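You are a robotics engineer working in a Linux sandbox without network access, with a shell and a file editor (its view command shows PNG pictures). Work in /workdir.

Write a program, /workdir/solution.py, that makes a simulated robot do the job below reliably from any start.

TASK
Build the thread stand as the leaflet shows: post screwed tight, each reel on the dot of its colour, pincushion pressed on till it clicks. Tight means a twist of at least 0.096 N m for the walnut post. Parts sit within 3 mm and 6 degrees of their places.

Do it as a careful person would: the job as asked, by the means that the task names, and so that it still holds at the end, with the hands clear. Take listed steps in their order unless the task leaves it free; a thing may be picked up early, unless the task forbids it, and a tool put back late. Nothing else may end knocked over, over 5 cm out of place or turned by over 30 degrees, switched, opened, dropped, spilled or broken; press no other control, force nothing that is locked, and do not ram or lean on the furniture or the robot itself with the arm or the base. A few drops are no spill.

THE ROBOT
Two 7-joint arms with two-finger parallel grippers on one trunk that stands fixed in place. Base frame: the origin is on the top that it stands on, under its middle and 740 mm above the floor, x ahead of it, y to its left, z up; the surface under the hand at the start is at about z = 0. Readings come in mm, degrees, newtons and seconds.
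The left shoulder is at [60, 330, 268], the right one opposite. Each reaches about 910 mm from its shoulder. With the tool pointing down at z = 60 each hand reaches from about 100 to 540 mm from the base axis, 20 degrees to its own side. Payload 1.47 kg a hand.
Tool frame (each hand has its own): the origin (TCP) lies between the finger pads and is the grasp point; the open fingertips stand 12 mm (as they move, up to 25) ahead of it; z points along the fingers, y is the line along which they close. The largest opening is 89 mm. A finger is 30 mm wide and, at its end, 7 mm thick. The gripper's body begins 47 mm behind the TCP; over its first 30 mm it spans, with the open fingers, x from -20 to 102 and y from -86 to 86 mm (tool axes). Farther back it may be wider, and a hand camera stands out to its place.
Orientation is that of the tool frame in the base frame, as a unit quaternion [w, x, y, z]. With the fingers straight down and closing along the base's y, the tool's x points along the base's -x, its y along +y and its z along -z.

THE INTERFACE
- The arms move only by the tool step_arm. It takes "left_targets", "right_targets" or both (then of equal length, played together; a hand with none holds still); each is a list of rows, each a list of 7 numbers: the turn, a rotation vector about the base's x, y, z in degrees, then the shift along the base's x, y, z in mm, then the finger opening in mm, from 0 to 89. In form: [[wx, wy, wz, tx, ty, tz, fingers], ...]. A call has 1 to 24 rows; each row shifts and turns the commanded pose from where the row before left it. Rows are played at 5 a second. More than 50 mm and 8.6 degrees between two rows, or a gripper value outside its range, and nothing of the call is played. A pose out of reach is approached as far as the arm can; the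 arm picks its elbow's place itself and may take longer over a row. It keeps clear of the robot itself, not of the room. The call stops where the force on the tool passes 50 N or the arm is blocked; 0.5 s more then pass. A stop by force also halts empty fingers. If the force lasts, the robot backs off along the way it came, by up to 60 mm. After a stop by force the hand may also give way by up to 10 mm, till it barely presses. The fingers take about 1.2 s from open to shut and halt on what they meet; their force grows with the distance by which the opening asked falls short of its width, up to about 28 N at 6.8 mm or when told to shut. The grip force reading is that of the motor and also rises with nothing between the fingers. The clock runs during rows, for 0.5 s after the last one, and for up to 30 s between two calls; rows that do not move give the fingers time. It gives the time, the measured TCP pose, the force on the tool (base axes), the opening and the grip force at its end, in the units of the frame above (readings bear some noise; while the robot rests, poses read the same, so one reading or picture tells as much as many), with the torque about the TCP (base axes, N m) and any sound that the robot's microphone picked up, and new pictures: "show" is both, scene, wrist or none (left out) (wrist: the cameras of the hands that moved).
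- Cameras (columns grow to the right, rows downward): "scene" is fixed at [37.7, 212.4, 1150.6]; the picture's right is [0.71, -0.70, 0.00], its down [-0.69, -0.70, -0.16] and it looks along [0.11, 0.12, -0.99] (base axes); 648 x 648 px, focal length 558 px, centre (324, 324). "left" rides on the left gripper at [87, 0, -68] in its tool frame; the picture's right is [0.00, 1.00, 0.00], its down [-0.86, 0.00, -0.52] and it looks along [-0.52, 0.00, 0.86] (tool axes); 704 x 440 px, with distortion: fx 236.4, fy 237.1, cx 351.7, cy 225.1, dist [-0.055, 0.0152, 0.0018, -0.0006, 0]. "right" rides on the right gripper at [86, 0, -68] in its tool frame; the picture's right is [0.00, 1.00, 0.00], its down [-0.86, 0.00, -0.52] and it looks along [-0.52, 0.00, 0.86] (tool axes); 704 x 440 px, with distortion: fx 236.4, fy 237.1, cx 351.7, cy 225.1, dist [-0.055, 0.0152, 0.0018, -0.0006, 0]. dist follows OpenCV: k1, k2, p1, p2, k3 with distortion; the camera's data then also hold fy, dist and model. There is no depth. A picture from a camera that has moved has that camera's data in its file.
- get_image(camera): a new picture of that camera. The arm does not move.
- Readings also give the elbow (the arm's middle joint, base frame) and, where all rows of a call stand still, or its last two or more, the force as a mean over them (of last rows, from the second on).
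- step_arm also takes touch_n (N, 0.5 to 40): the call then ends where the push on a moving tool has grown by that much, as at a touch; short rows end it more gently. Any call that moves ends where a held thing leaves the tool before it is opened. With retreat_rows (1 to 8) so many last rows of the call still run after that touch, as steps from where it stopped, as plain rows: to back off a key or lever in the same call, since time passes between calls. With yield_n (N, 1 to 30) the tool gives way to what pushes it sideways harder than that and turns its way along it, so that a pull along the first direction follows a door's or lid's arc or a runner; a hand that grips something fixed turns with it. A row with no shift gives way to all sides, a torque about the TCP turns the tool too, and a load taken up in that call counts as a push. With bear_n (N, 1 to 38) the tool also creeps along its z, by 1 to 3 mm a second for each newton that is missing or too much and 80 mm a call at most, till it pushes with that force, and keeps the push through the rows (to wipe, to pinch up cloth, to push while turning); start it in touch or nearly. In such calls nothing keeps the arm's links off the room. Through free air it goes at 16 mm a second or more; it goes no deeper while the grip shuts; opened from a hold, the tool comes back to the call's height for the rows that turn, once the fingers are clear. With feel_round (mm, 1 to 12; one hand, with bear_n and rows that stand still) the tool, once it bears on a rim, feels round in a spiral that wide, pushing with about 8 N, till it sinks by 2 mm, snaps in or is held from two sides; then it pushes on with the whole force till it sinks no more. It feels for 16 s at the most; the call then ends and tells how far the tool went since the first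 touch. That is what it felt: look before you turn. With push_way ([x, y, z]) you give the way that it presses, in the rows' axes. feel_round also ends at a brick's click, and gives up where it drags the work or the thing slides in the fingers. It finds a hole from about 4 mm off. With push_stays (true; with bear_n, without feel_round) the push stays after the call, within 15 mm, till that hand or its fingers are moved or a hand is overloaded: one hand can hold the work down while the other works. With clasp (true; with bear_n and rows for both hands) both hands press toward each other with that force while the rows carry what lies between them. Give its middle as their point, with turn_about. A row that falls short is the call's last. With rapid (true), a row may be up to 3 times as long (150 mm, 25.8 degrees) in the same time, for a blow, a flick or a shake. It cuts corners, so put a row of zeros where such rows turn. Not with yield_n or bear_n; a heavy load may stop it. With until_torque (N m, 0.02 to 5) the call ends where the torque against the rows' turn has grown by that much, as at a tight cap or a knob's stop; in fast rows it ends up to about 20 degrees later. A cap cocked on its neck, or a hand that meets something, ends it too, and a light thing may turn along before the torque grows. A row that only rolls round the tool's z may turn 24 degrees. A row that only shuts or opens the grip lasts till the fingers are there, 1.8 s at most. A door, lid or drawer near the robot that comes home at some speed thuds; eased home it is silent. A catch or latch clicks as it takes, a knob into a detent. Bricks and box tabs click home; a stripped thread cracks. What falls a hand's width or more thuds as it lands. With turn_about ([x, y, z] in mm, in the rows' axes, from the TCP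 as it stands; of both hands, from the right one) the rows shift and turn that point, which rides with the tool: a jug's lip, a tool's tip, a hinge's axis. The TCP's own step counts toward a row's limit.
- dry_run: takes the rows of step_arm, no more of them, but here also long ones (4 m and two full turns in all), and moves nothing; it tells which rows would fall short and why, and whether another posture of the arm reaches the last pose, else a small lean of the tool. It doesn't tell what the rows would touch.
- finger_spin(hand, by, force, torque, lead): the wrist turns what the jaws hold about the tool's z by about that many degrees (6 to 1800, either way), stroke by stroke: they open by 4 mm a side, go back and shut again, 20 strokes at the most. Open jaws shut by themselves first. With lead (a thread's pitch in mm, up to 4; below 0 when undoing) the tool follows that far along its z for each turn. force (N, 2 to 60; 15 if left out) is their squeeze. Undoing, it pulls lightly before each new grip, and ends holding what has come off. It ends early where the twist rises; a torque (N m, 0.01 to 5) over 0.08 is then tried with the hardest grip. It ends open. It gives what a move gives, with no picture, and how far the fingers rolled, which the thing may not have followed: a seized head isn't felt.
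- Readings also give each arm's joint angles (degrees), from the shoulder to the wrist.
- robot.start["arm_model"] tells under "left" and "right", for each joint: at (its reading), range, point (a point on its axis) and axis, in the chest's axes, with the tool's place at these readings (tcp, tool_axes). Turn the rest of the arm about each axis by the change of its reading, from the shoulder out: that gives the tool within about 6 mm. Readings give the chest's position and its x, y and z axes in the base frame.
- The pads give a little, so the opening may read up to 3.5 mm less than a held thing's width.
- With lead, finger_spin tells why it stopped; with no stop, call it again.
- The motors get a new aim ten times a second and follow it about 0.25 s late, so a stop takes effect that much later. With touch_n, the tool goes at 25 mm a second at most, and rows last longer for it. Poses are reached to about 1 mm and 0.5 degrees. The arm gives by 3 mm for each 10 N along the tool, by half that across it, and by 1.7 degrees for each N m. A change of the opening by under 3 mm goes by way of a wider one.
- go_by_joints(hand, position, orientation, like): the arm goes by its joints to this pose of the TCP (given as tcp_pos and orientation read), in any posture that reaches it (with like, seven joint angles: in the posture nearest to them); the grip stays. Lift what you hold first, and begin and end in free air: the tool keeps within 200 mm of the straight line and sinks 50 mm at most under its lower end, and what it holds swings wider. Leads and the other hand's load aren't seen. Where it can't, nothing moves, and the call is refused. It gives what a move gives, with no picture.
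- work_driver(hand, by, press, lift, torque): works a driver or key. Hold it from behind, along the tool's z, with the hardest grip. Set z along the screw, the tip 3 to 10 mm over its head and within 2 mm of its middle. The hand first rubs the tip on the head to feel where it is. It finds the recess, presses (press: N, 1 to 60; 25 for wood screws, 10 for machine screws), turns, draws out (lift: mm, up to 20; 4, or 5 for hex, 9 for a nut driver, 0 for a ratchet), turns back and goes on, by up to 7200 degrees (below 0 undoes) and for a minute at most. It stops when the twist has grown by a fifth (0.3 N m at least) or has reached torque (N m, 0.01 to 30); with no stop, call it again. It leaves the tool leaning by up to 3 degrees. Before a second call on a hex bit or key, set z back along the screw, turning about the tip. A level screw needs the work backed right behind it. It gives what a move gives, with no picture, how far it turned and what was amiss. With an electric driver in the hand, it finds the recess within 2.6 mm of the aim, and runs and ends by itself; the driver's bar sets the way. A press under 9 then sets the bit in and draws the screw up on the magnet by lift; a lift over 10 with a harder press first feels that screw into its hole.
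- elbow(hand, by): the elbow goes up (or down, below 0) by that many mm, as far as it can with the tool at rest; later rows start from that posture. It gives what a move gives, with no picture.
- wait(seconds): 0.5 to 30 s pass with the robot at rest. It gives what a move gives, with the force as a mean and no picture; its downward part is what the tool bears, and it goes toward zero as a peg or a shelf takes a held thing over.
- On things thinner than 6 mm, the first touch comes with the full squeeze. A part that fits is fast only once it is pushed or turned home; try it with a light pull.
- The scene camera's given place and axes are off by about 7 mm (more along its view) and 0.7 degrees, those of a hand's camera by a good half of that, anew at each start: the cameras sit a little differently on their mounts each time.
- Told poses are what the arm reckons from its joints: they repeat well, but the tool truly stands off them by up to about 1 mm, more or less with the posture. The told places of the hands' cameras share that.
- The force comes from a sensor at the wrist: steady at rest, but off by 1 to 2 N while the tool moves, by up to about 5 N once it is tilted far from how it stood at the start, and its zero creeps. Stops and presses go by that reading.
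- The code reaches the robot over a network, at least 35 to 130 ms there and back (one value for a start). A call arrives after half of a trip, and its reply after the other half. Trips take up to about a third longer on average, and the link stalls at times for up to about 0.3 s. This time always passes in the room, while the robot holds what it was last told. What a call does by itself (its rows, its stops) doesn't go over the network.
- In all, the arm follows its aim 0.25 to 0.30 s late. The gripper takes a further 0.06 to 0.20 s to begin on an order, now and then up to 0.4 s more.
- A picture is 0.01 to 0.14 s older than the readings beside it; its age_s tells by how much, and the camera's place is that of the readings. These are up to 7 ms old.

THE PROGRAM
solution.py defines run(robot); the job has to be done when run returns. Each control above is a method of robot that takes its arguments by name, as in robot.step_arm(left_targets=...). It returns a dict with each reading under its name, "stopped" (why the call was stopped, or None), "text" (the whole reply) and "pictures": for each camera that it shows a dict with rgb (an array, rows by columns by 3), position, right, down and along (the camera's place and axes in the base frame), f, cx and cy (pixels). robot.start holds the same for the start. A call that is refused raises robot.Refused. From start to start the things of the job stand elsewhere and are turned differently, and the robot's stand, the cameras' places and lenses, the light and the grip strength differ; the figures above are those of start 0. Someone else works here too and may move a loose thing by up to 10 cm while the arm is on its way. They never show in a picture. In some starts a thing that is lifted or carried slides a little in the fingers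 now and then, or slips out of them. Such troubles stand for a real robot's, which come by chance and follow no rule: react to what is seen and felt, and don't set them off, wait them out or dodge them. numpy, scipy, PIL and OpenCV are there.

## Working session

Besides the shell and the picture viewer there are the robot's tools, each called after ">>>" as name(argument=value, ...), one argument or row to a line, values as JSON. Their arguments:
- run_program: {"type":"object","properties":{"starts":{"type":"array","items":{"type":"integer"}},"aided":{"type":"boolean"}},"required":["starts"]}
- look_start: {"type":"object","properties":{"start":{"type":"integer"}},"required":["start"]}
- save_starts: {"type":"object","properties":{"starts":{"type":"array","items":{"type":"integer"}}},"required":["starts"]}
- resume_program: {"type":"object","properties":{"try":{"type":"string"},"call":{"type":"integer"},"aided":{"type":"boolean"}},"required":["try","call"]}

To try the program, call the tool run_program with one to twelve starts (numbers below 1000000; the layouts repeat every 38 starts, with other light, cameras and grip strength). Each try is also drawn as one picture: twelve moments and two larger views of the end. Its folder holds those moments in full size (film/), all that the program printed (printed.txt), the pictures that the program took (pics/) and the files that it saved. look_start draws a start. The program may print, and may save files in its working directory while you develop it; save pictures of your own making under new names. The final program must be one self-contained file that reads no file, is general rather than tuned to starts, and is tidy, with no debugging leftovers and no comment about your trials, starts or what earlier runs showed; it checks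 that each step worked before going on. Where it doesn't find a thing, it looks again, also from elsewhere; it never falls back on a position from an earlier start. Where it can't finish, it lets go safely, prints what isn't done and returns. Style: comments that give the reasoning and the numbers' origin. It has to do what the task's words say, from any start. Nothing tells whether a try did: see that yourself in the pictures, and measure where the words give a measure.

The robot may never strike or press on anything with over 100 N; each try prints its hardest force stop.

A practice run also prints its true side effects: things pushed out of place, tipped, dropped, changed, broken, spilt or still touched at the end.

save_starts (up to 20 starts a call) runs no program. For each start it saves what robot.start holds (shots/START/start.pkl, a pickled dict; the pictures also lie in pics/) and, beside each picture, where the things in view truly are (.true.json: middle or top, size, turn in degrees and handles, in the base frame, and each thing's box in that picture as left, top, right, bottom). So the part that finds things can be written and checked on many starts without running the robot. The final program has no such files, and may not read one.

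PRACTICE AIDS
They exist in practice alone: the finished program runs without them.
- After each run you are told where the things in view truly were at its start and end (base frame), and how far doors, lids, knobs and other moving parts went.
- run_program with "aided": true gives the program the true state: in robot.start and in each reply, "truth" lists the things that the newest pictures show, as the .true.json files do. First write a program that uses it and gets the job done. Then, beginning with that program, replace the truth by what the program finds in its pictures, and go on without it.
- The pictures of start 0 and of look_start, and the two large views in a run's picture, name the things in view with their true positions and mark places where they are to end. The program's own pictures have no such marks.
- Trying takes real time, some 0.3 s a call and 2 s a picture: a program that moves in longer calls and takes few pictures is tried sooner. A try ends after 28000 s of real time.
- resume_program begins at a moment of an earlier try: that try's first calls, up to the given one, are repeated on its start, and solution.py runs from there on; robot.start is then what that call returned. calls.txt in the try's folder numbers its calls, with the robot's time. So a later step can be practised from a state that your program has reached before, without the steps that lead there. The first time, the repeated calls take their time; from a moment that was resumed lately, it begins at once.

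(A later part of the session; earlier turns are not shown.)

View /workdir/runs/027_start492933/film.png

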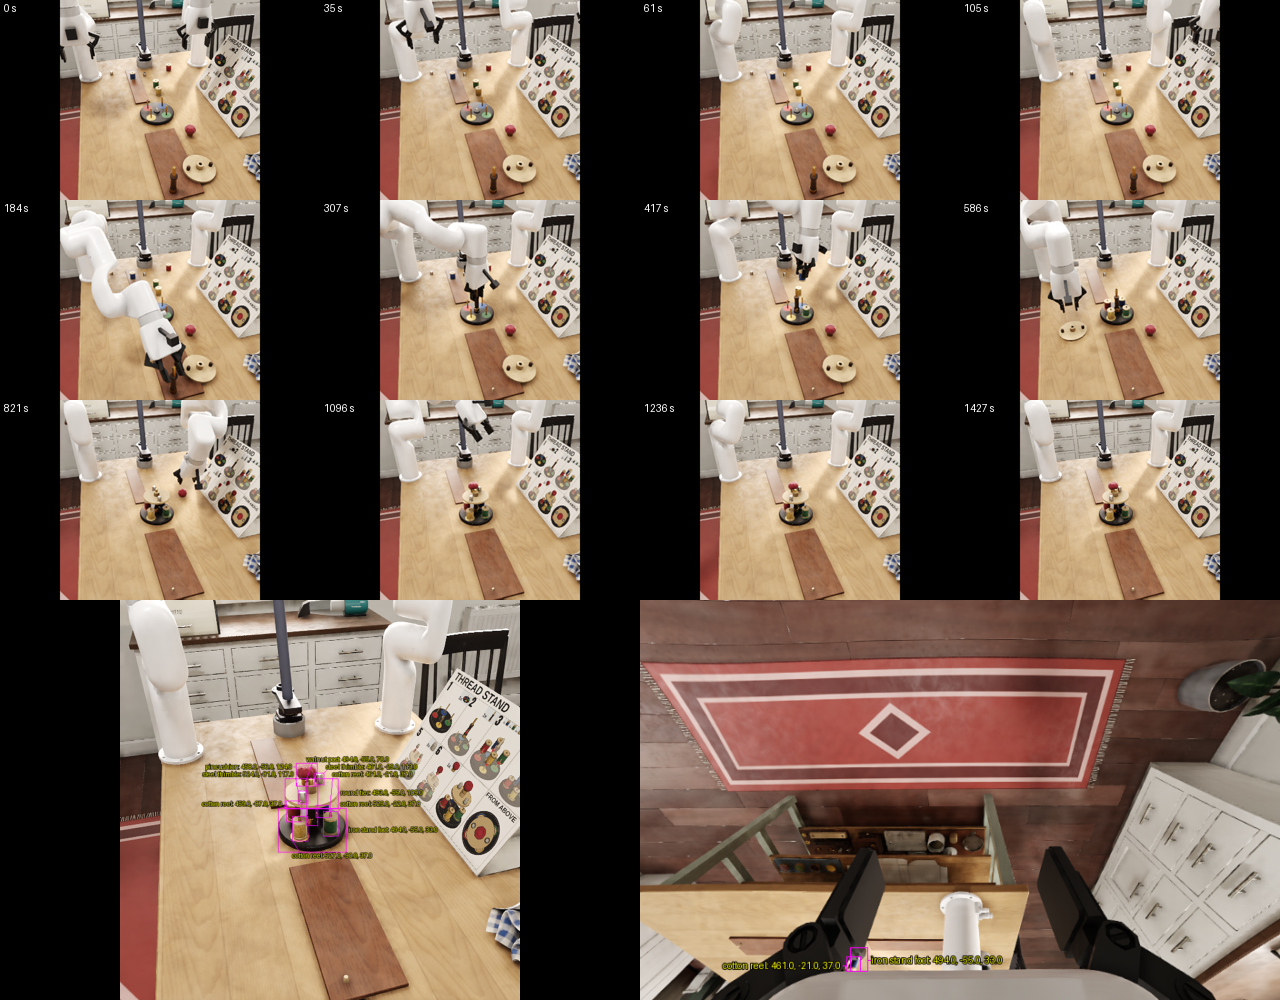

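```bash
cd /workdir; cat src/g_lookout.py
```

```text
# ---------------------------------------------------------------- keeping track of the parts

# The least agreement that counts as a sighting from afar. The bigger kinds come first, since a
# small shape also fits on pieces of a big one.
FROM_AFAR = {"tier": 0.5, "pincushion": 0.52, "post": 0.38, "reel": 0.33, "thimble": 0.3}
FROM_NEAR = 0.42
BEYOND_DOUBT = 0.55
SURVEY_OFFSETS = (15, 0, -12, 8, -6)    # degrees by which one survey's stops differ from another's


def viewpoints(arm, point):
    """For each of several sides, poses from which the arm's camera sees the point. The later ones
    stay farther back or higher, in case the other arm or the clutter is in the way."""
    radius, angle = arm.radius(point), arm.bearing(point)
    if radius > 680:
        return [[tool_pose(arm.around(min(radius - 80, 700) - back, angle + aside, z), angle, 40)
                 for z in (220, HIGH) for back in (0, 100)] for aside in (-9, 0, 9)]
    return [[tool_pose(arm.around(np.clip(radius - back, 240, 600), angle, z),
                       angle + roll, round(back * heading(roll)[0] / 5))
             for z in (low, HIGH) for back in (0, 60, 120, 180)]
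            for low, roll in ((260, -110), (165, -55), (260, 0), (165, 55), (260, 110))]


class Lookout(Bench):
    """Keeps what is known about the bench up to date, by the hands' cameras."""

    def __init__(self, robot):
        super().__init__(robot)
        self.foot_found = None  # where the foot first stood
        self.mistakes = []      # (kind, point) of the sightings that a close look did not bear out

    def look(self, arm):
        return View(self.robot.get_image(camera=arm.side)["pictures"][arm.side], arm)

    def heed(self, views, but=None):
        """Tells the views which things may hide the one that is looked for."""
        for view in views:
            view.covering = [(part.shape, part.pose) for part in self.standing(but)]
            if view.arm.load not in (None, but):
                view.covering.append((view.arm.load.shape, view.tool.carrying(view.arm.grasp)))

    def views_from(self, arm, stations):
        """A view for each station, from the first of its poses that can be reached."""
        arm.opening = WIDE_OPEN
        things, boxes = np.vstack([self.things(), self.clutter]), hand_boxes(WIDE_OPEN)
        return [self.look(arm) for poses in stations
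                if any(arm_gap(arm, pose, boxes, things) > 20 and self.travel(arm, pose) for pose in poses)]

    def views_round(self, point):
        for arm in sorted(self.arms, key=lambda arm: abs(arm.radius(point) - 380)):
            self.use(arm, point)
            views = self.views_from(arm, viewpoints(arm, point))
            if views:
                return views
        raise Setback("neither arm finds a place to look from")

    def survey(self, offset, least=-INWARD):
        """Each arm sweeps from the middle to its own side, looking down and ahead by turns."""
        views = []
        for arm in self.arms:
            stops = zip(np.arange(-INWARD, 106, 30) + offset, itertools.cycle([(380, 0), (480, 40)]))
            poses = [tool_pose(arm.around(radius, arm.outward * angle, HIGH), arm.outward * angle, tilt)
                     for angle, (radius, tilt) in stops if least <= angle - offset <= self.swings[arm]]
            if poses:
                self.use(arm, poses[0].p)
                views += self.views_from(arm, [[pose] for pose in poses])
        return views

    def get_bearings(self, offset):
        """Finds the foot, the true mounting of the cameras, the table and the parts."""
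        for arm in self.arms:
            self.rise(arm)
        views, reached = self.survey(offset), min(self.swings.values())
        foot = find_foot(views)
        self.top, self.bare, self.boards, self.clutter = chart(views, foot.p if foot else np.zeros(3))
        self.widen_swings()
        note("swings", *self.swings.values(), foot and foot.p)  #DEV
        views += self.survey(offset, reached + 1)
        foot = find_foot(views)
        if foot is None:
            raise Setback("the foot is not to be seen")
        for arm in reversed(self.arms):
            self.use(arm, foot.p)
            near = self.views_from(arm, viewpoints(arm, foot.p))
            # Views from right above can't tell a turn of the camera from one of the foot; those of the survey can.
            aside = nearest_views([view for view in views if view.arm is arm], foot.p, 3)
            foot, _ = calibrate(arm, near, foot)
            foot, support = calibrate(arm, near + aside, foot)
            note("cal", arm.side, len(near), support, foot.p, arm.lens.p, rotvec(arm.lens.R))  #DEV
            if support < 0.4:
                raise Setback(f"the {arm.side} camera's pictures of the foot do not agree")
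            views += near
        self.foot.pose, self.foot_found = foot, foot.p
        self.top, self.bare, self.boards, self.clutter = chart(views, foot.p)
        self.search(views, FROM_AFAR)
        self.name_reels()

    def levels(self, point, kind, on_stand):
        """The heights of what a part near this point may rest on."""
        levels = [0.0]
        if (np.linalg.norm((self.boards - point)[:, :2], axis=1) < 60).any():
            levels.append(BOARD_TOP)
        for part, top in ((self.foot, FOOT_TOP), (self.tier, TIER_TOP)):
            if on_stand and part.fitted and part.kind != kind and spread(part.pose.p, point) < part.shape.radius + 15:
                levels.append(part.pose.p[2] + top)
        return levels

    def vacant(self, kind, pose):
        """Whether a sighting is on the open table, clear of the known parts and of the robot."""
        shape = KINDS[kind].shape
        middle = shape.middle(pose)
        core = 0.6 * pose.outward(shape.skin) + 0.4 * middle
        return (all(part.shape.contains(part.pose.inward(core)).mean() < 0.06 for part in self.standing())
                and cdist([middle[:2]], self.pillars[:, :2]).min() > 20
                and cdist([middle[:2]], self.top[:, :2]).min() < 4)

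    def search(self, views, least, around=None, reach=132, ways=resting_axes):
        """Looks in the views for the parts whose places are not known; with `around`, only within
        reach of that point, by default so far as someone may have moved them."""
        def encircled(pose):
            return around is not None and len(views) > 1 and spread(pose.p, around) < 70

        grid = table_grid(4) if around is None else table_grid(4, around[:2], reach)
        texture, _ = blend(views, grid + 22 * UP, lambda view: view.texture)
        busy = cv2.GaussianBlur(texture[..., 1], (0, 0), 1.5) * (cKDTree(self.top).query(grid)[0] < 4)
        # Parts that stand close together make a ridge rather than two peaks.
        seeds = scattered([grid[cell] for cell in peaks(busy, 0.22, 4) + peaks(busy, 0.3, 0)], 24)
        for kind in least:
            missing = [part for part in self.parts if part.kind == kind and part.pose is None]
            self.heed(views)
            # In a single view, pegs and reels can pass for a thimble.
            on_stand = len(views) > 1 and (ways is propped_axes or any(part.handled for part in missing))
            found = []
            for seed in seeds if missing else []:
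                if not on_stand and any(spread(seed, part.middle) < part.shape.radius for part in self.standing()):
                    continue
                near, shape = nearest_views(views, seed + 20 * UP, 3), KINDS[kind].shape
                levels = self.levels(seed, kind, on_stand)
                score, pose = sight(near, kind, seed, levels, 45 if kind == "tier" else 27, ways)
                if pose is None:
                    continue
                # One view agrees by chance more easily than three.
                score -= 0.05 * (min(len(views), 3) - len(near)) + handicap(near, shape, pose)
                mistaken = sum(spread(shape.middle(pose), point) < 15 for what, point in self.mistakes if what == kind)
                score -= mistaken * (0.03 if encircled(pose) else 0.12)
                if score > least[kind]:
                    tint = thread_tint(near, pose) if kind == "reel" else np.zeros(4)
                    # Most parts stand, and only thread has a strong colour.
                    found.append((score + 0.06 * (pose.axis[2] > 0.9) + min(tint.max(), 0.2), pose, tint))
            self.dbg = sorted([(round(m, 2), KINDS[kind].shape.middle(p).round(), round(angle_between(p.axis, UP))) for m, p, _ in found if self.vacant(kind, p)], key=lambda q: -q[0])  #DEV
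            for merit, pose, tint in sorted(found, key=lambda one: -one[0]):
                if missing and self.vacant(kind, pose):
                    part = missing.pop(0)
                    part.pose, part.tint = pose, tint
                    part.doubted = (merit < BEYOND_DOUBT or part.lean > 30) and not encircled(pose)
                    note("found", part.name, "?" * int(part.doubted), merit, part.middle, part.lean, 100 * tint)  #DEV

    def seek(self, part, views, least, *area):
        """Searches for all that is missing. If the part is not among it, it may lean on something."""
        self.search(views, least, *area)
        self.name_reels()
        if part.pose is None:
            self.search(views, {part.kind: least[part.kind] + 0.05}, *area, ways=propped_axes)
            self.name_reels()

    def name_reels(self):
        """Shares the colours out among the loose reels; side by side they are told apart even in deep shade."""
        reels = [part for part in self.standing() + [part for part in self.parts if part.pose is None]
                 if part.colour and not part.fitted]
        columns = [list(THREADS).index(reel.colour) for reel in reels]
        order = max(itertools.permutations(reels), key=lambda order: sum(
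            other.tint[column] + 0.005 * (other is reel) for reel, other, column in zip(reels, order, columns)))
        for reel, known in zip(reels, [(other.pose, other.last_seen, other.doubted, other.tint) for other in order]):
            reel.pose, reel.last_seen, reel.doubted, reel.tint = known

    def look_round(self, part):
        """Looks for a part from all sides, on its pin and round where it last was or seemed to be."""
        around, part.last_seen = part.last_seen, None
        views, seat = self.views_round(around), part.seat.p
        if spread(around, seat) < 130:
            self.measure_stand(views, part)
            self.heed(views)
            score, pose = sight(views, part.kind, part.seat.p, [seat[2], seat[2] + part.pin], 3)
            note("on pin", part.name, score, pose and pose.p - part.seat.p)  #DEV
            if score > FROM_NEAR and part.handled:
                part.pose, part.doubted = pose, False
                return
        self.seek(part, views, dict.fromkeys(FROM_AFAR, FROM_NEAR), around, 220)
        if not any(other.kind == part.kind and spread(other.middle, around) < 30 for other in self.standing()):
            self.mistakes.append((part.kind, around))

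    def find(self, part):
        """Looks till the part is seen beyond doubt; if need be all over the table, from new places and
        with less caution each time."""
        for _ in range(2 * len(SURVEY_OFFSETS)):
            if part.pose and not part.doubted:
                return
            if part.pose:
                part.lose(part.middle)
            if part.last_seen is not None:
                self.look_round(part)
            elif part.surveys < len(SURVEY_OFFSETS):
                self.seek(part, self.survey(SURVEY_OFFSETS[part.surveys]),
                          {kind: least - 0.025 * part.surveys for kind, least in FROM_AFAR.items()})
                part.surveys += 1
            else:
                raise Impasse(f"the {part.name} is not to be seen")
        raise Setback(f"the {part.name} has only been glimpsed")

    def examine(self, views, part):
        """Measures a part in close views. If the latest does not show it there, it is looked for anew."""
        self.heed(views, part)
        middle, (score, pose) = part.middle, polish(views, part.shape, part.pose)
        # One view can hardly tell a part on a board from a bigger one beyond it, so the pose
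        # known so far stands unless another is clearly better.
        other = sight(views, part.kind, middle, self.levels(middle, part.kind, part.handled), 18)
        score, pose = max((max(score, 0) + 0.07, pose), other, key=lambda one: one[0])
        latest = agreement(views[-1:], part.shape, pose, np.zeros((1, 3)), 1)[0]
        note("examine", part.name, score, latest, part.shape.middle(pose), angle_between(pose.axis, UP))  #DEV
        if min(score, latest + 0.07) < FROM_NEAR:
            self.mistakes.append((part.kind, middle))
            part.lose(middle)
            self.search(views[-1:], {part.kind: FROM_NEAR}, middle)
            self.name_reels()
            raise Setback(f"the {part.name} is not where it was seen")
        part.pose = pose
        if part.colour:
            part.tint = (part.tint + thread_tint(views, pose)) / 2
            note("tint", 100 * part.tint)  #DEV
            self.name_reels()
            if part.pose is not pose:
                raise Setback(f"what seemed to be the {part.name} has another colour")

    def mind_neighbours(self, view, part):
        """Someone may have moved another part into the hand's way."""
        for other in self.standing(part):
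            near = not other.fitted and spread(other.middle, part.middle) < 190
            if near and view.shows(other.pose.outward(other.shape.skin)).all():
                self.heed([view], other)
                score, _ = polish([view], other.shape, other.pose)
                note("neighbour", other.name, score)  #DEV
                if score < FROM_AFAR[other.kind]:
                    middle, pose, other.pose = other.middle, other.pose, None
                    self.search([view], {other.kind: FROM_NEAR}, middle)
                    other.pose = other.pose or pose

    def measure_grasp(self, view):
        """Fits the held part, which may have slid down or swung between the pads; tells whether it is seen."""
        arm, tool = view.arm, view.tool
        part, wobble = arm.load, arm.load.form.wobble
        self.heed([view], part)
        start, across = tool.carrying(arm.grasp), tool.R[:, 1]
        axes = np.column_stack([np.cross(across, start.axis), across, start.axis])

        def fitted(guess, spreads, reaches):
            pose, support = settle([view], part.shape, guess, spreads, reaches, axes)
            grasp = tool.inverse().carrying(pose)
            return support * (arm.width > 3 and abs(part.girth(grasp, arm.width) - arm.width) < 5), grasp

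        # The pincushion is too round to show a swing, and is held at its centre of weight.
        pitches, play = ((0,), 0.05) if part is self.cushion else ((0, -12, 12, -24, 24), 2)
        support, grasp = fitted(start, [1.5, 0.5 + wobble / 3, 1, wobble, 0.05, 5], (4, 2.5, 1.5, 1.5))
        first = support  #DEV
        guesses = [(0, 0)] if support > 0.55 else itertools.product(np.arange(0, 20 + part.form.slack, 6), pitches)
        # Seen end on, a swing hardly shows and edges behind the part may feign one, so a change
        # is only believed if it fits clearly better.
        merit = support + 0.1
        for slide, pitch in guesses:
            guess = start.shifted(-slide * UP).turned(turn(pitch * across), tool.outward(15 * UP))
            other = fitted(guess, [2, 0.5 + wobble / 3, 2, wobble, play, 5], (6, 4, 2.5, 1.5, 1.5))
            if other[0] - abs(pitch) / 400 > merit:
                (support, grasp), merit = other, other[0] - abs(pitch) / 400
        pose = tool.carrying(grasp)  #DEV
        note("grasp", part.name, first, support, arm.width, (part.shape.middle(pose) - part.shape.middle(start)) @ axes, rotvec(pose.R @ start.R.T) @ axes)  #DEV
        if support > 0.3:
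            arm.grasp = grasp
        return support > 0.3

    def measure_stand(self, views, part):
        """Fits what the part goes on, and sets the whole stand's place by the top of the part's pin.
        If it is not where it was, it is looked for as far as someone may have moved it."""
        base, spreads, reaches = part.base, [4, 4, 1.2, 0.3, 0.3, 3], (8, 5, 3, 2, 1.5, 1.5)
        self.heed(views, base)
        seen, support = settle(views, base.shape, base.pose, spreads, reaches)
        note("stand", base.name, support, seen.p - base.pose.p, rotvec(seen.R @ base.pose.R.T))  #DEV
        if support < 0.5:
            shifts = table_grid(3, (0, 0), 27).reshape(-1, 3)
            guesses = [base.pose.turned(turn(yaw * UP), base.pose.p).shifted(seed)
                       for seed in table_grid(50, (0, 0), 100).reshape(-1, 3) for yaw in range(-40, 41, 10)]
            scores = np.array([agreement(views, base.shape, guess, shifts, 3) for guess in guesses])
            fits = [settle(views, base.shape, guesses[k].shifted(shifts[scores[k].argmax()]), spreads, reaches)
                    for k in np.argsort(-scores.max(axis=1))[:8]]
            seen, support = max([(seen, support)] + fits, key=lambda one: one[1])
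            note("stand anew", base.name, support, seen.p - base.pose.p, rotvec(seen.R @ base.pose.R.T))  #DEV
        if support < 0.42:
            raise Setback(f"the {base.name} is not where it was")
        yaw = turn((bearing(seen.R[:, 0]) - bearing(base.pose.R[:, 0])) * UP)
        was, now = (pose.outward(part.place + part.pin * UP) for pose in (base.pose, seen))
        for other in self.parts:
            if other.fitted:
                other.pose = other.pose.turned(yaw, was).shifted((now - was) * [1, 1, 0])

    def check_seat(self, views, part):
        """Makes sure that the part is seen in its seat."""
        self.measure_stand(views, part)
        self.heed(views, part)
        score, part.pose = polish(views, part.shape, part.seat)
        note("sits", part.name, score, part.middle - part.shape.middle(part.seat), rotvec(part.pose.R @ part.seat.R.T))  #DEV
        if score < 0.35 or not part.seated or not looks_right(views, part.kind, part.pose):
            part.lose(part.seat.p)
            raise Setback(f"the {part.name} is not seen in its seat")
```

```bash
cd /workdir/runs/027_start492933/pics; ls | grep png | sed -n '/^49/,/^60/p' | tr '\n' ' '; python - <<'EOF'
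import cv2, numpy as np, glob
fs=sorted([f for f in glob.glob('*.png') if 500<=int(f.split('_')[0])<=586], key=lambda f:int(f.split('_')[0]))[-9:]
ts=[]
for f in fs:
    im=cv2.imread(f)[40:440,140:560].copy(); cv2.putText(im,f,(4,18),0,0.6,(255,255,0),2); ts.append(im)
cv2.imwrite('/tmp/a.png',np.vstack([np.hstack(ts[k:k+3]) for k in (0,3,6)]))
EOF
```

```text
497_left.png 499_left.png 503_left.png 506_left.png 509_left.png 522_left.png 524_left.png 532_left.png 547_left.png 553_left.png 555_left.png 563_left.png 566_left.png 586_left.png 600_right.png 
```

View /tmp/a.png

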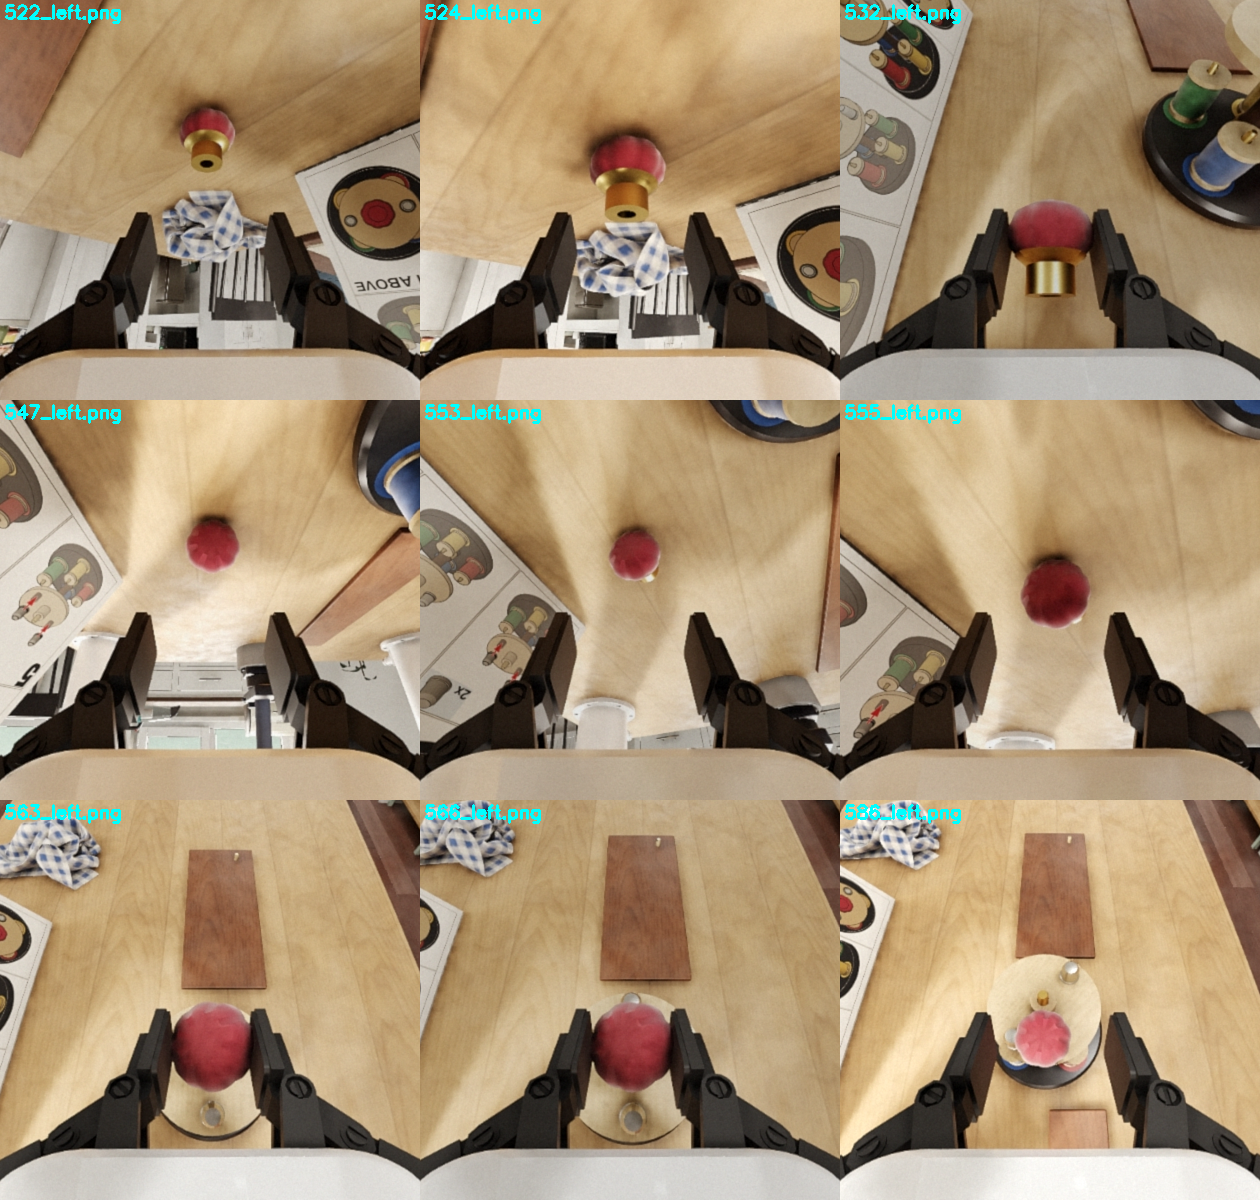

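```bash
cd /workdir; cat src/b_shapes.py src/f_sight.py
```

```text
# ---------------------------------------------------------------- the parts and the hand

class Lathe:
    """A turned solid. Its profile runs from the bottom up as (radius, height) pairs; a third
    entry marks a ring where the surface or its colour breaks, so that it always shows."""

    def __init__(self, profile, at=(0.0, 0.0)):
        self.r, self.z = np.array([q[:2] for q in profile], float).T
        self.marked = [len(q) > 2 for q in profile]
        self.at = np.array([*at, 0.0])

    def cones(self, inset):
        """Its solid stretches, shrunk by `inset`: rows of x, y, bottom, top, radius at the bottom, slope."""
        return [(*self.at[:2], z + inset, z + dz - inset, r + dr / dz * inset - inset, dr / dz)
                for r, z, dr, dz in zip(self.r, self.z, np.diff(self.r), np.diff(self.z)) if dz > 3 * inset]

    def outline(self, eye, spacing):
        """Points and directions of the rings and flanks that show as edges from `eye`."""
        eye = eye - self.at
        reach, toward = np.hypot(eye[0], eye[1]), np.arctan2(eye[1], eye[0])
        r, z = np.r_[0, self.r, 0], np.r_[self.z[0], self.z, self.z[-1]]
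        dr, dz = np.diff(r), np.diff(z)
        points, ways = [], []
        for k in range(1, len(r) - 1):
            count = max(10, int(2 * np.pi * r[k] / spacing))
            phi = (np.arange(count) + 0.5) * 2 * np.pi / count
            below, above = [(reach * np.cos(phi) - r[k]) * dz[j] > (eye[2] - z[k]) * dr[j] for j in (k - 1, k)]
            phi = toward + phi[(below | above) if self.marked[k - 1] else (below ^ above)]
            points.append(np.c_[r[k] * np.cos(phi), r[k] * np.sin(phi), 0 * phi + z[k]])
            ways.append(np.c_[-np.sin(phi), np.cos(phi), 0 * phi])
            if dz[k] < 1.5:
                continue
            graze = (r[k] + dr[k] / dz[k] * (eye[2] - z[k])) / max(reach, 1e-6)
            if abs(graze) < 0.97:
                count = max(1, int(dz[k] * np.hypot(reach, 1) / np.linalg.norm(eye) / spacing + 0.5))
                share = (np.arange(count)[:, None] + 0.5) / count
                for phi in toward + np.arccos(graze) * np.array([-1, 1]):
                    out = np.array([np.cos(phi), np.sin(phi), 0])
                    points.append(r[k] * out + z[k] * UP + share * (dr[k] * out + dz[k] * UP))
                    ways.append(np.tile(unit(dr[k] * out + dz[k] * UP), (count, 1)))
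        return np.vstack(points) + self.at, np.vstack(ways)

    def skin(self, spacing):
        """Points all over its sides and its top."""
        heights = np.unique(np.r_[self.z, np.arange(self.z[0], self.z[-1], 1.5 * spacing)])
        rings = [(np.interp(z, self.z, self.r), z) for z in heights]
        rings += [(r, self.z[-1]) for r in np.arange(0.1, self.r[-1], 2 * spacing)]
        return self.at + np.array([r * heading(a) + z * UP for r, z in rings
                                   for a in np.linspace(0, 360, int(2 * np.pi * r / spacing) + 5)[1:]])

    def facets(self, spacing):
        """Middles, normals and areas of small patches that make up its sides and its top."""
        r, z, facets = np.r_[self.r, 0], np.r_[self.z, self.z[-1]], []
        for r0, z0, dr, dz in zip(r, z, np.diff(r), np.diff(z)):
            bands = int(np.ceil(np.hypot(dr, dz) / spacing))
            for share in (np.arange(bands) + 0.5) / bands:
                radius = r0 + share * dr
                count = int(2 * np.pi * radius / spacing) + 3
                area = 2 * np.pi * radius / count * np.hypot(dr, dz) / bands
                facets += [(radius * heading(a) + (z0 + share * dz) * UP, unit(dz * heading(a) - dr * UP), area)
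                           for a in np.arange(count) * 360 / count]
        return map(np.array, zip(*facets))


class Bore:
    """The mouth of a hole in a flat face; `facing` is +1 on a top and -1 on an underside."""

    def __init__(self, radius, z, facing):
        self.radius, self.z, self.facing = radius, z, facing

    def outline(self, eye, spacing):
        count = max(14, int(2 * np.pi * self.radius / spacing)) if (eye[2] - self.z) * self.facing > 15 else 0
        phi = np.arange(count) * 2 * np.pi / max(count, 1)
        return (np.c_[self.radius * np.cos(phi), self.radius * np.sin(phi), 0 * phi + self.z],
                np.c_[-np.sin(phi), np.cos(phi), 0 * phi])


class Shape:
    """A part's form. Its origin is the middle of its underside, and its z is its axis."""

    def __init__(self, solids, bores=()):
        self.solids, self.bores = solids, list(bores)
        self.skin = np.vstack([solid.skin(6) for solid in solids])
        self.cones = np.array([cone for solid in solids for cone in solid.cones(0.25)]).T
        self.height = max(solid.z[-1] for solid in solids)
        self.radius = max(solid.r.max() for solid in solids)

    def middle(self, pose):
        return pose.outward([0, 0, self.height / 2])

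    def bottom(self, pose):
        return pose.p[2] + (self.skin @ pose.R[2]).min()

    def resting(self, at, level, axes):
        """The pose with these axes in which its middle is over `at` and it rests on the level."""
        pose = Pose(np.r_[at[:2], 0] - axes[:, 2] * self.height / 2, axes)
        return pose.raised(level - self.bottom(pose))

    def contains(self, points):
        x, y, bottom, top, radius, slope = self.cones
        px, py, pz = points.T[..., None]
        return ((pz > bottom) & (pz < top) & (np.hypot(px - x, py - y) < radius + slope * (pz - bottom))).any(axis=1)

    def covers(self, points, eye):
        """Which of the points this shape hides from the eye (all in the shape's frame)."""
        x, y, bottom, top, radius, slope = self.cones
        (px, py, pz), (wx, wy, wz) = points.T[..., None], (eye - points + 1e-6).T[..., None]
        first, last = np.sort([(bottom - pz) / wz, (top - pz) / wz], axis=0).clip(0, 1)
        # Along the line of sight, the squared distance from the axis less the squared radius is a parabola.
        px, py, radius, growth = px - x, py - y, radius + slope * (pz - bottom), slope * wz
        a, b, c = wx ** 2 + wy ** 2 - growth ** 2, px * wx + py * wy - radius * growth, px ** 2 + py ** 2 - radius ** 2
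        at = np.array([first, last, np.clip(-b / np.maximum(a, 1e-6), first, last)])
        return ((first < last) & (((a * at + 2 * b) * at + c).min(axis=0) < 0)).any(axis=1)

    def outline(self, eye, spacing):
        points, ways = map(np.vstack, zip(*[q.outline(eye, spacing) for q in self.solids + self.bores]))
        shown = ~self.covers(points, eye)
        return points[shown], ways[shown]


# The parts' sizes in mm, as the hands' cameras measure them.
EDGE = "edge"
FOOT_TOP, BOSS_TOP, STUD_TOP, PEG_CIRCLE, PEG_TOP, DOT_RADIUS = 16.0, 21.5, 33.0, 48.2, 64.8, 20.75
SHOULDER, SPIGOT_TOP = 75.0, 112.0          # of the post, from its bottom
STUB_CIRCLE, TIER_TOP, STUB_TOP = 41.2, 7.0, 21.3
# The dots' bearings in the foot's frame, whose x runs from blue to green as in the leaflet's
# view from above. The thimbles stand on that x too.
DOTS = {"green": 45.0, "blue": 135.0, "red": 225.0, "yellow": 315.0}
PEGS = {colour: PEG_CIRCLE * heading(angle) for colour, angle in DOTS.items()}
STUBS = [STUB_CIRCLE * heading(0), STUB_CIRCLE * heading(180)]

FOOT = Shape([Lathe([(76, 0), (76, 11.4), (72.6, FOOT_TOP, EDGE)]),
              Lathe([(12.8, FOOT_TOP), (12.8, BOSS_TOP, EDGE)]), Lathe([(3.6, BOSS_TOP), (3.6, STUD_TOP)])]
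             + [Lathe([(DOT_RADIUS, FOOT_TOP), (DOT_RADIUS, FOOT_TOP + 0.2, EDGE)], at[:2]) for at in PEGS.values()]
             + [Lathe([(2.6, FOOT_TOP), (2.6, PEG_TOP)], at[:2]) for at in PEGS.values()])
POST = Shape([Lathe([(11.9, 0), (11.9, 16, EDGE), (9.8, 16.1, EDGE), (8.3, 58.5), (11.4, 72), (11.4, SHOULDER, EDGE),
                     (4.8, SHOULDER + 0.1), (4.8, SPIGOT_TOP, EDGE)])])
REEL = Shape([Lathe([(16.1, 0), (16.1, 4, EDGE), (14.5, 4.1, EDGE), (14.5, 37.9, EDGE), (16.1, 38, EDGE),
                     (16.1, 42, EDGE)])], [Bore(3.2, 42, 1), Bore(3.2, 0, -1)])
TIER = Shape([Lathe([(56.3, 0), (56.3, TIER_TOP, EDGE)]), Lathe([(12, TIER_TOP, EDGE), (12, 25, EDGE)])]
             + [Lathe([(5.8, TIER_TOP, EDGE), (5.8, STUB_TOP - 2), (4.3, STUB_TOP)], at[:2]) for at in STUBS],
             [Bore(5.2, 25, 1)])
THIMBLE = Shape([Lathe([(9.5, 0), (9.5, 3.3), (8.7, 3.9, EDGE), (7.4, 18.5), (5.9, 21.5, EDGE)])], [Bore(6.8, 0, -1)])
MIRROR_POINTS, MIRROR_NORMALS, MIRROR_AREAS = THIMBLE.solids[0].facets(3)
CUSHION = Shape([Lathe([(11.8, 0), (11.8, 14), (13.5, 14.1), (19.9, 20), (22.2, 26), (22.3, 32), (20.1, 38), (15.6, 42),
                        (8.5, 44)])])


def fingertip(opening):
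    """The fingers swing on links of 55 mm, which takes their tips from 12 to 25 mm ahead of the TCP."""
    return np.sqrt(55 ** 2 - (opening / 2 - 9) ** 2) - 30


@functools.lru_cache
def hand_boxes(opening):
    """The hand as boxes (low corner, high corner) in the tool's frame: the fingers with their
    links, the body, and last the camera on its bracket."""
    half, tip = opening / 2, fingertip(opening)
    finger = [((-15, half, tip - 22), (15, half + 7.5, tip)),
              ((-15, half, tip - 48), (15, half + 14, tip - 22)),
              ((-17, half + 4, tip - 68), (17, half + 30, tip - 42)),
              ((-21, 0, -77), (21, 0.65 * half + 57, -47))]
    mirrored = [((lo[0], -hi[1], lo[2]), (hi[0], -lo[1], hi[2])) for lo, hi in finger]
    body = [((-38, -55, -150), (38, 55, -77)), ((-46, -46, -290), (46, 46, -150))]
    camera = [((20, -22, -135), (103, 22, -47))]
    return np.array(finger + mirrored + body + camera, float)


def lowest_corner(tool, boxes):
    return tool.p[2] + (boxes * tool.R[2]).min(axis=1).sum(axis=1).min()


def hand_bottom(tool, opening):
    return lowest_corner(tool, hand_boxes(opening))



# ---------------------------------------------------------------- finding things

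def table_grid(step, middle=(425, 0), reach=(575, 850)):
    """Points on the table; by default all that the hands can reach."""
    x, y = (np.arange(c - r, c + r + 0.1, step) for c, r in zip(middle, np.broadcast_to(reach, 2)))
    return np.stack(np.meshgrid(x, y, [0.0], indexing="ij"), axis=-1)[:, :, 0]


def blend(views, points, image_of):
    """The mean of what the views show at these points, and its weight. A view counts by the number
    of pixels that it has for a patch of the table there."""
    total, weights = 0, 0
    for view in views:
        way = (view.camera.p - points) / 400
        weight = view.shows(points) * way[..., 2].clip(0) / np.linalg.norm(way, axis=-1) ** 3
        total = total + sample(image_of(view), view.project(points)) * weight[..., None]
        weights = weights + weight
    return total / np.maximum(weights, 1e-6)[..., None], weights


def peaks(scores, least, apart):
    """Indices of the local maxima, best first."""
    found = np.argwhere((scores == ndimage.maximum_filter(scores, 2 * apart + 1)) & (scores > least))
    return [tuple(at) for at in found[np.argsort(-scores[tuple(found.T)])]]


def settle(views, shape, pose, spreads, reaches=(4, 2.5, 1.5, 1.5), axes=np.eye(3)):
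    """Fits a pose to the edges. `spreads` tell how far it may shift along the axes and turn about them."""
    def moved(x):
        return pose.turned(turn(axes @ x[3:]), shape.middle(pose)).shifted(axes @ x[:3])

    x, support = fit(views, shape, lambda x, view: view.camera.inverse().carrying(moved(x)), spreads, reaches)
    return moved(x), support


def nearest_views(views, point, count):
    return sorted([view for view in views if view.shows(point[None])[0]],
                  key=lambda view: np.linalg.norm(view.camera.p - point))[:count]


def find_foot(views):
    """The foot is where a blue dot faces a yellow one, and a red dot a green one."""
    step = 5
    grid = table_grid(step)
    tones, _ = blend(views, grid + FOOT_TOP * UP, lambda view: view.tones)
    _, redness, blueness = np.moveaxis(cv2.GaussianBlur(tones, (0, 0), 8 / step), -1, 0)
    yaws, scores = range(0, 360, 10), []
    for yaw in yaws:
        def at(plane, colour):
            return np.roll(plane, -np.round(PEG_CIRCLE * heading(yaw + DOTS[colour])[:2] / step).astype(int), (0, 1))
        scores.append(np.min([at(blueness, "blue") - at(blueness, "yellow"), at(redness, "red") - at(redness, "green"),
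                              2 * (at(blueness, "blue") - at(blueness, "red")),
                              2 * (at(redness, "yellow") - at(redness, "green"))], axis=0))
    for cell in peaks(np.max(scores, axis=0), 0.15, 8)[:4]:
        guess = Pose(grid[cell], turn(yaws[np.argmax([score[cell] for score in scores])] * UP))
        for view in nearest_views(views, guess.p + FOOT_TOP * UP, 3):
            pose, support = settle([view], FOOT, guess, [10, 10, 6, 0.01, 0.01, 6], (8, 5, 3, 2, 1.5))
            if support > 0.5:
                return Pose(pose.p * [1, 1, 0], pose.R)
    return None


def calibrate(arm, views, foot):
    """Finds how the arm's camera really sits from pictures of the foot: as the hand turns and
    sinks, an error of the mount would make the foot seem to wander."""
    def unpack(x):
        return Pose(x[:3], turn(x[3:6])), Pose(foot.p + [*x[6:8], 0], turn(x[8] * UP) @ foot.R)

    def seen_by(x, view):
        lens, pose = unpack(x)
        return view.given.carrying(lens).inverse().carrying(pose)

    x, support = fit(views, FOOT, seen_by, [6, 6, 6, 1, 1, 1, 8, 8, 3], (14, 10, 7, 5, 3, 2, 1.5, 1.5))
    arm.lens, foot = unpack(x)
    return foot, support


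def opened(mask, size):
    return cv2.morphologyEx(mask.astype(np.uint8), cv2.MORPH_OPEN, np.ones((size, size))) > 0


def russet(tones):
    """Shade and sheen only make the table's wood more or less yellow, which moves its tone along
    one line. This is the distance from that line towards red: 0.07 to 0.2 on the boards."""
    return tones[..., 1] + 0.55 * tones[..., 2]


def chart(views, anchor):
    """Points on the table top where parts may lie, on its bare stretches, on the boards, and in the
    clutter. The anchor is the place of something round that is known to stand on the table."""
    step = 4
    grid = table_grid(step)
    mosaic, weight = blend(views, grid + BOARD_TOP / 2 * UP, lambda view: np.dstack([view.tones, view.texture]))
    hue = russet(cv2.GaussianBlur(mosaic, (0, 0), 0.7))
    # Print and cloth are full of edges, and paler than wood.
    _, _, paleness, edges, _ = np.moveaxis(cv2.GaussianBlur(mosaic, (0, 0), 4), -1, 0)
    distance = np.linalg.norm(grid - anchor, axis=-1)
    busy = (edges + paleness.clip(0) > 0.25) & (distance > 1.2 * FOOT.radius)
    # The floor is as red as the boards, so the table is outlined first: the wood that joins on to the anchor.
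    patches, _ = ndimage.label(opened((np.abs(hue) < 0.06) & (weight > 0) & ~busy & (distance > FOOT.radius), 9))
    bare = np.isin(patches, patches[distance < 2.5 * FOOT.radius]) & (patches > 0)
    corners = cv2.boxPoints(cv2.minAreaRect(cv2.findNonZero(bare.astype(np.uint8))))
    top = cv2.fillConvexPoly(np.zeros(bare.shape, np.uint8), corners.round().astype(np.int32), 1) > 0
    # Clutter is what is busy over far more than the tier's area. Any of it may be as tall as the leaflet.
    # From afar, the robot's own white arms would be taken for clutter.
    blots, _ = ndimage.label(opened(busy & top & (weight > 0.4), 22))
    cluttered = (np.bincount(blots.ravel())[blots] * step ** 2 > 8 * TIER.radius ** 2) & (blots > 0)
    board = opened((hue >= 0.06) & top & ~cluttered & (distance > FOOT.radius), 9)
    clutter = grid[::6, ::6][cluttered[::6, ::6]][:, None] + np.linspace(20, 265, 8)[:, None] * UP
    fringed = ndimage.binary_dilation(cluttered, iterations=10, mask=busy)
    open_top = ndimage.binary_dilation(top, iterations=5) & ~ndimage.binary_dilation(fringed, iterations=2)
    return grid[open_top], grid[bare], grid[board] + BOARD_TOP * UP, clutter.reshape(-1, 3)


def resting_axes(kind):
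    """The ways in which a part of this kind can come to rest."""
    form = KINDS[kind]
    if kind == "tier":
        return [turn(yaw * UP) for yaw in range(0, 180, 15)]
    full_turn = 180 if kind == "reel" else 360
    fallen = [turn(form.lying * heading(azimuth)) for azimuth in range(0, full_turn, 10 if kind == "post" else 20)]
    if kind == "thimble":
        # Its crown is so heavy that it also rests on the crown's bevel.
        fallen += [turn(140 * heading(azimuth)) for azimuth in range(0, 360, 30)]
    return [np.eye(3)] + fallen + ([turn([180, 0, 0])] if kind in ("thimble", "pincushion") else [])


def propped_axes(kind):
    """The ways in which it can lean on something else, so closely spaced that no end is 5 mm off."""
    shape = KINDS[kind].shape
    step = min(20, np.degrees(10 / max(shape.radius, shape.height / 2)))
    return [turn(lean * heading(azimuth)) for lean in np.arange(step, {"reel": 90, "tier": 60}.get(kind, 170), step)
            for azimuth in np.linspace(0, 360, int(360 * np.sin(np.radians(lean)) / step) + 2)[1:]]


def upturned(axes):
    return axes[2, 2] < -0.6


def hollow(view, pose, shifts):
    """For each shift of an upturned thimble, how well its mouth shows (-1 to 1): dark within a
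    light rim or, where the rim mirrors the black hand, within the table."""
    points = pose.outward([radius * heading(a) for radius in (2.5, 5, 8.5, 12) for a in range(0, 360, 30)])
    pixels = view.project(points) + (view.project(pose.p + shifts) - view.project(pose.p))[:, None]
    mouth, rim, table = np.split(sample(view.tones, pixels)[..., 0], [24, 36], axis=1)
    contrast = np.percentile(np.maximum(rim, table), 20, axis=1) - np.percentile(mouth, 80, axis=1)
    return contrast / (np.abs(contrast) + 0.25)


def gleam(view, pose, shifts):
    """For each shift of a thimble, how well the view's blueness goes with it (-1 to 1). It is a
    mirror: bluish where it shows the ceiling, and like the wood round it where it shows the table."""
    middle, normals = THIMBLE.middle(pose), MIRROR_NORMALS @ pose.R.T
    toward = unit(view.camera.p - middle)
    facing = normals @ toward
    ring = middle + 17 * np.array([heading(a) for a in range(0, 360, 12)]) @ swing(UP, toward).T
    points = np.vstack([pose.outward(MIRROR_POINTS), ring])
    steel = np.r_[(2 * (2 * facing * normals[:, 2] - toward[2]) + 0.6).clip(0, 1), np.zeros(len(ring))]
    areas = MIRROR_AREAS * facing.clip(0)
    weights = np.r_[areas, np.full(len(ring), 0.7 * areas.sum() / len(ring))]
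    shown = (weights > 0) & view.shows(points) & ~view.behind_things(points)
    steel, weights = steel[shown], weights[shown] / max(weights[shown].sum(), 1e-6)
    if not (steel == 0).any():
        return np.zeros(len(shifts))
    pixels = view.project(points[shown]) + (view.project(middle + shifts) - view.project(middle))[:, None]
    blue = sample(view.tones, pixels)[..., 2]
    # Shadows are yellower than the table, which says nothing about steel.
    blue = np.maximum(blue, np.median(blue[:, steel == 0], axis=1, keepdims=True) - 0.03)
    steel, blue = steel - weights @ steel, blue - (blue @ weights)[:, None]
    return blue @ (weights * steel) / np.sqrt((weights @ steel ** 2 + 1e-3) * (blue ** 2 @ weights + 0.04 ** 2))


def agreement(views, shape, pose, shifts, step):
    """For each shift of the pose, how well the edges in the views run along its outline (-1 to 1).
    A thimble's edges are faint, so its gleam or its mouth counts as much."""
    total, count = np.zeros(len(shifts)), 0
    for view in views:
        middle = shape.middle(pose)
        scale = view.focal[0] / np.linalg.norm(view.camera.p - middle)
        level = int(np.clip(np.log2(step * scale / 0.9), 0, 3))
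        spacing = max(1.5 * 2 ** level, scale * (shape.radius + shape.height / 2) / 9)
        _, pixels, normals = view.trace(shape, view.camera.inverse().carrying(pose), spacing)
        if len(pixels) >= 10:
            places = pixels + (view.project(middle + shifts) - view.project(middle))[:, None]
            ways = np.c_[normals[:, 0] ** 2 - normals[:, 1] ** 2, 2 * normals[:, 0] * normals[:, 1]]
            edges = (sample(view.grain(level), places / 2 ** level) * ways).sum(axis=2).mean(axis=1)
            sign = hollow if upturned(pose.R) else gleam
            total += (edges + sign(view, pose, shifts)) / 2 if shape is THIMBLE else edges
            count += 1
    return total / max(count, 1)


def paint(views, shape, pose, lowest, highest):
    """The tones that the views show on this band of the shape."""
    band = shape.skin[(shape.skin[:, 2] >= lowest) & (shape.skin[:, 2] <= highest)]
    tones = [np.zeros((0, 3))]
    for view in views:
        points = pose.outward(band[~shape.covers(band, pose.inward(view.camera.p))])
        tones.append(sample(view.tones, view.project(points[view.shows(points)])))
    return np.vstack(tones)


# What tells each thread's colour, as weights of redness and blueness. Shade only moves a tone
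# along the wood's line (see russet), so red and green are judged across that line.
THREADS = {"green": (-1, -0.45), "blue": (0, 0.5), "red": (1, 0.45), "yellow": (0, -0.5)}


def thread_tint(views, pose):
    """How strongly a reel shows each colour. Blur mixes the flanges' wood into the thread, so
    only the more vivid third of what is seen counts."""
    tints = paint(views, REEL, pose, 8, 34)[:, 1:] @ np.array(list(THREADS.values())).T
    third = len(tints) // 3 + 1
    return tints[np.argsort(-tints.max(axis=1))[:third]].sum(axis=0) / third


def looks_right(views, kind, pose):
    """Walnut is dark where it has no sheen, the cushion is red, and steel is bluer than any wood."""
    tones = paint(views, KINDS[kind].shape, pose, {"pincushion": 20, "post": 18}.get(kind, 0), SHOULDER)
    if len(tones) < 5:
        return False
    redness = np.median(tones[:, 1])
    return {"post": np.percentile(tones[:, 0], 25) < -0.4 and redness > 0.03, "pincushion": redness > 0.13,
            "thimble": np.percentile(tones[:, 2], 90) > 0.05 or upturned(pose.R)}.get(kind, True)


def handicap(views, shape, pose):
    """A scrap of outline fits by chance more easily than a whole one: this much is taken off its agreement."""
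    return 0.4 * np.mean([view.behind_things(pose.outward(shape.skin)).mean() for view in views] or 0)


def polish(views, shape, pose):
    """The best pose near this one, and how well the edges agree with it. A slight lean is mostly
    feigned by shade and sheen, so it only counts if it fits clearly better than none."""
    def rated(pose, bonus=0.0):
        score = agreement(views, shape, pose, np.zeros((1, 3)), 1)[0]
        return score + bonus, score, pose

    if shape is THIMBLE and pose.axis[2] < 0.5:
        # Once fallen, it shows too few edges to be fitted to them.
        shifts = table_grid(0.8, (0, 0), 4).reshape(-1, 3)
        poses = [pose.turned(turn(yaw * UP), shape.middle(pose)) for yaw in range(-24, 25, 4)]
        scores = np.array([agreement(views, shape, one, shifts, 1) for one in poses])
        best, shift = np.unravel_index(scores.argmax(), scores.shape)
        return scores.max(), poses[best].shifted(shifts[shift])
    pose, _ = settle(views, shape, pose, [3, 3, 1.5, 3, 3, 6])
    lean, fits = angle_between(pose.axis, UP), [rated(pose)]
    if lean < 15:
        pose = pose.turned(swing(pose.axis, UP), shape.middle(pose))
        pose, _ = settle(views, shape, pose, [2, 2, 1.5, 0.01, 0.01, 6], (2, 1.5))
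        fits.append(rated(pose, 1 if lean < 3.5 else 0.08))
    return max(fits, key=lambda one: one[0])[1:]


def sight(views, kind, around, levels, reach, ways=resting_axes):
    """The likeliest way in which a part of this kind rests near the point, as (agreement, pose)."""
    shape, step = KINDS[kind].shape, 3
    shifts = table_grid(step, (0, 0), reach).reshape(-1, 3)
    guesses = []
    # Seen from one side only, any shadow can pass for the mouth of an upturned thimble.
    ways = [axes for axes in ways(kind) if len(views) > 2 or not upturned(axes)]
    for level, axes in itertools.product(levels, ways):
        pose = shape.resting(around, level, axes)
        scores = agreement(views, shape, pose, shifts, step)
        guesses.append((scores.max(), pose.shifted(shifts[scores.argmax()])))
    guesses.sort(key=lambda guess: -guess[0])
    count = 2 + len(ways) // 40
    upright = [guess for guess in guesses[count:] if guess[1].axis[2] > 0.9]
    polished = [polish(views, shape, pose) for score, pose in guesses[:count] + upright[:1]
                if score > 0.22 and looks_right(views, kind, pose)]
    # There are many ways of lying, so one of them fits by chance more easily.
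    return max(polished, default=(0.0, None),
               key=lambda found: found[0] + 0.05 * found[1].axis[2].clip(0) - handicap(views, shape, found[1]))
```

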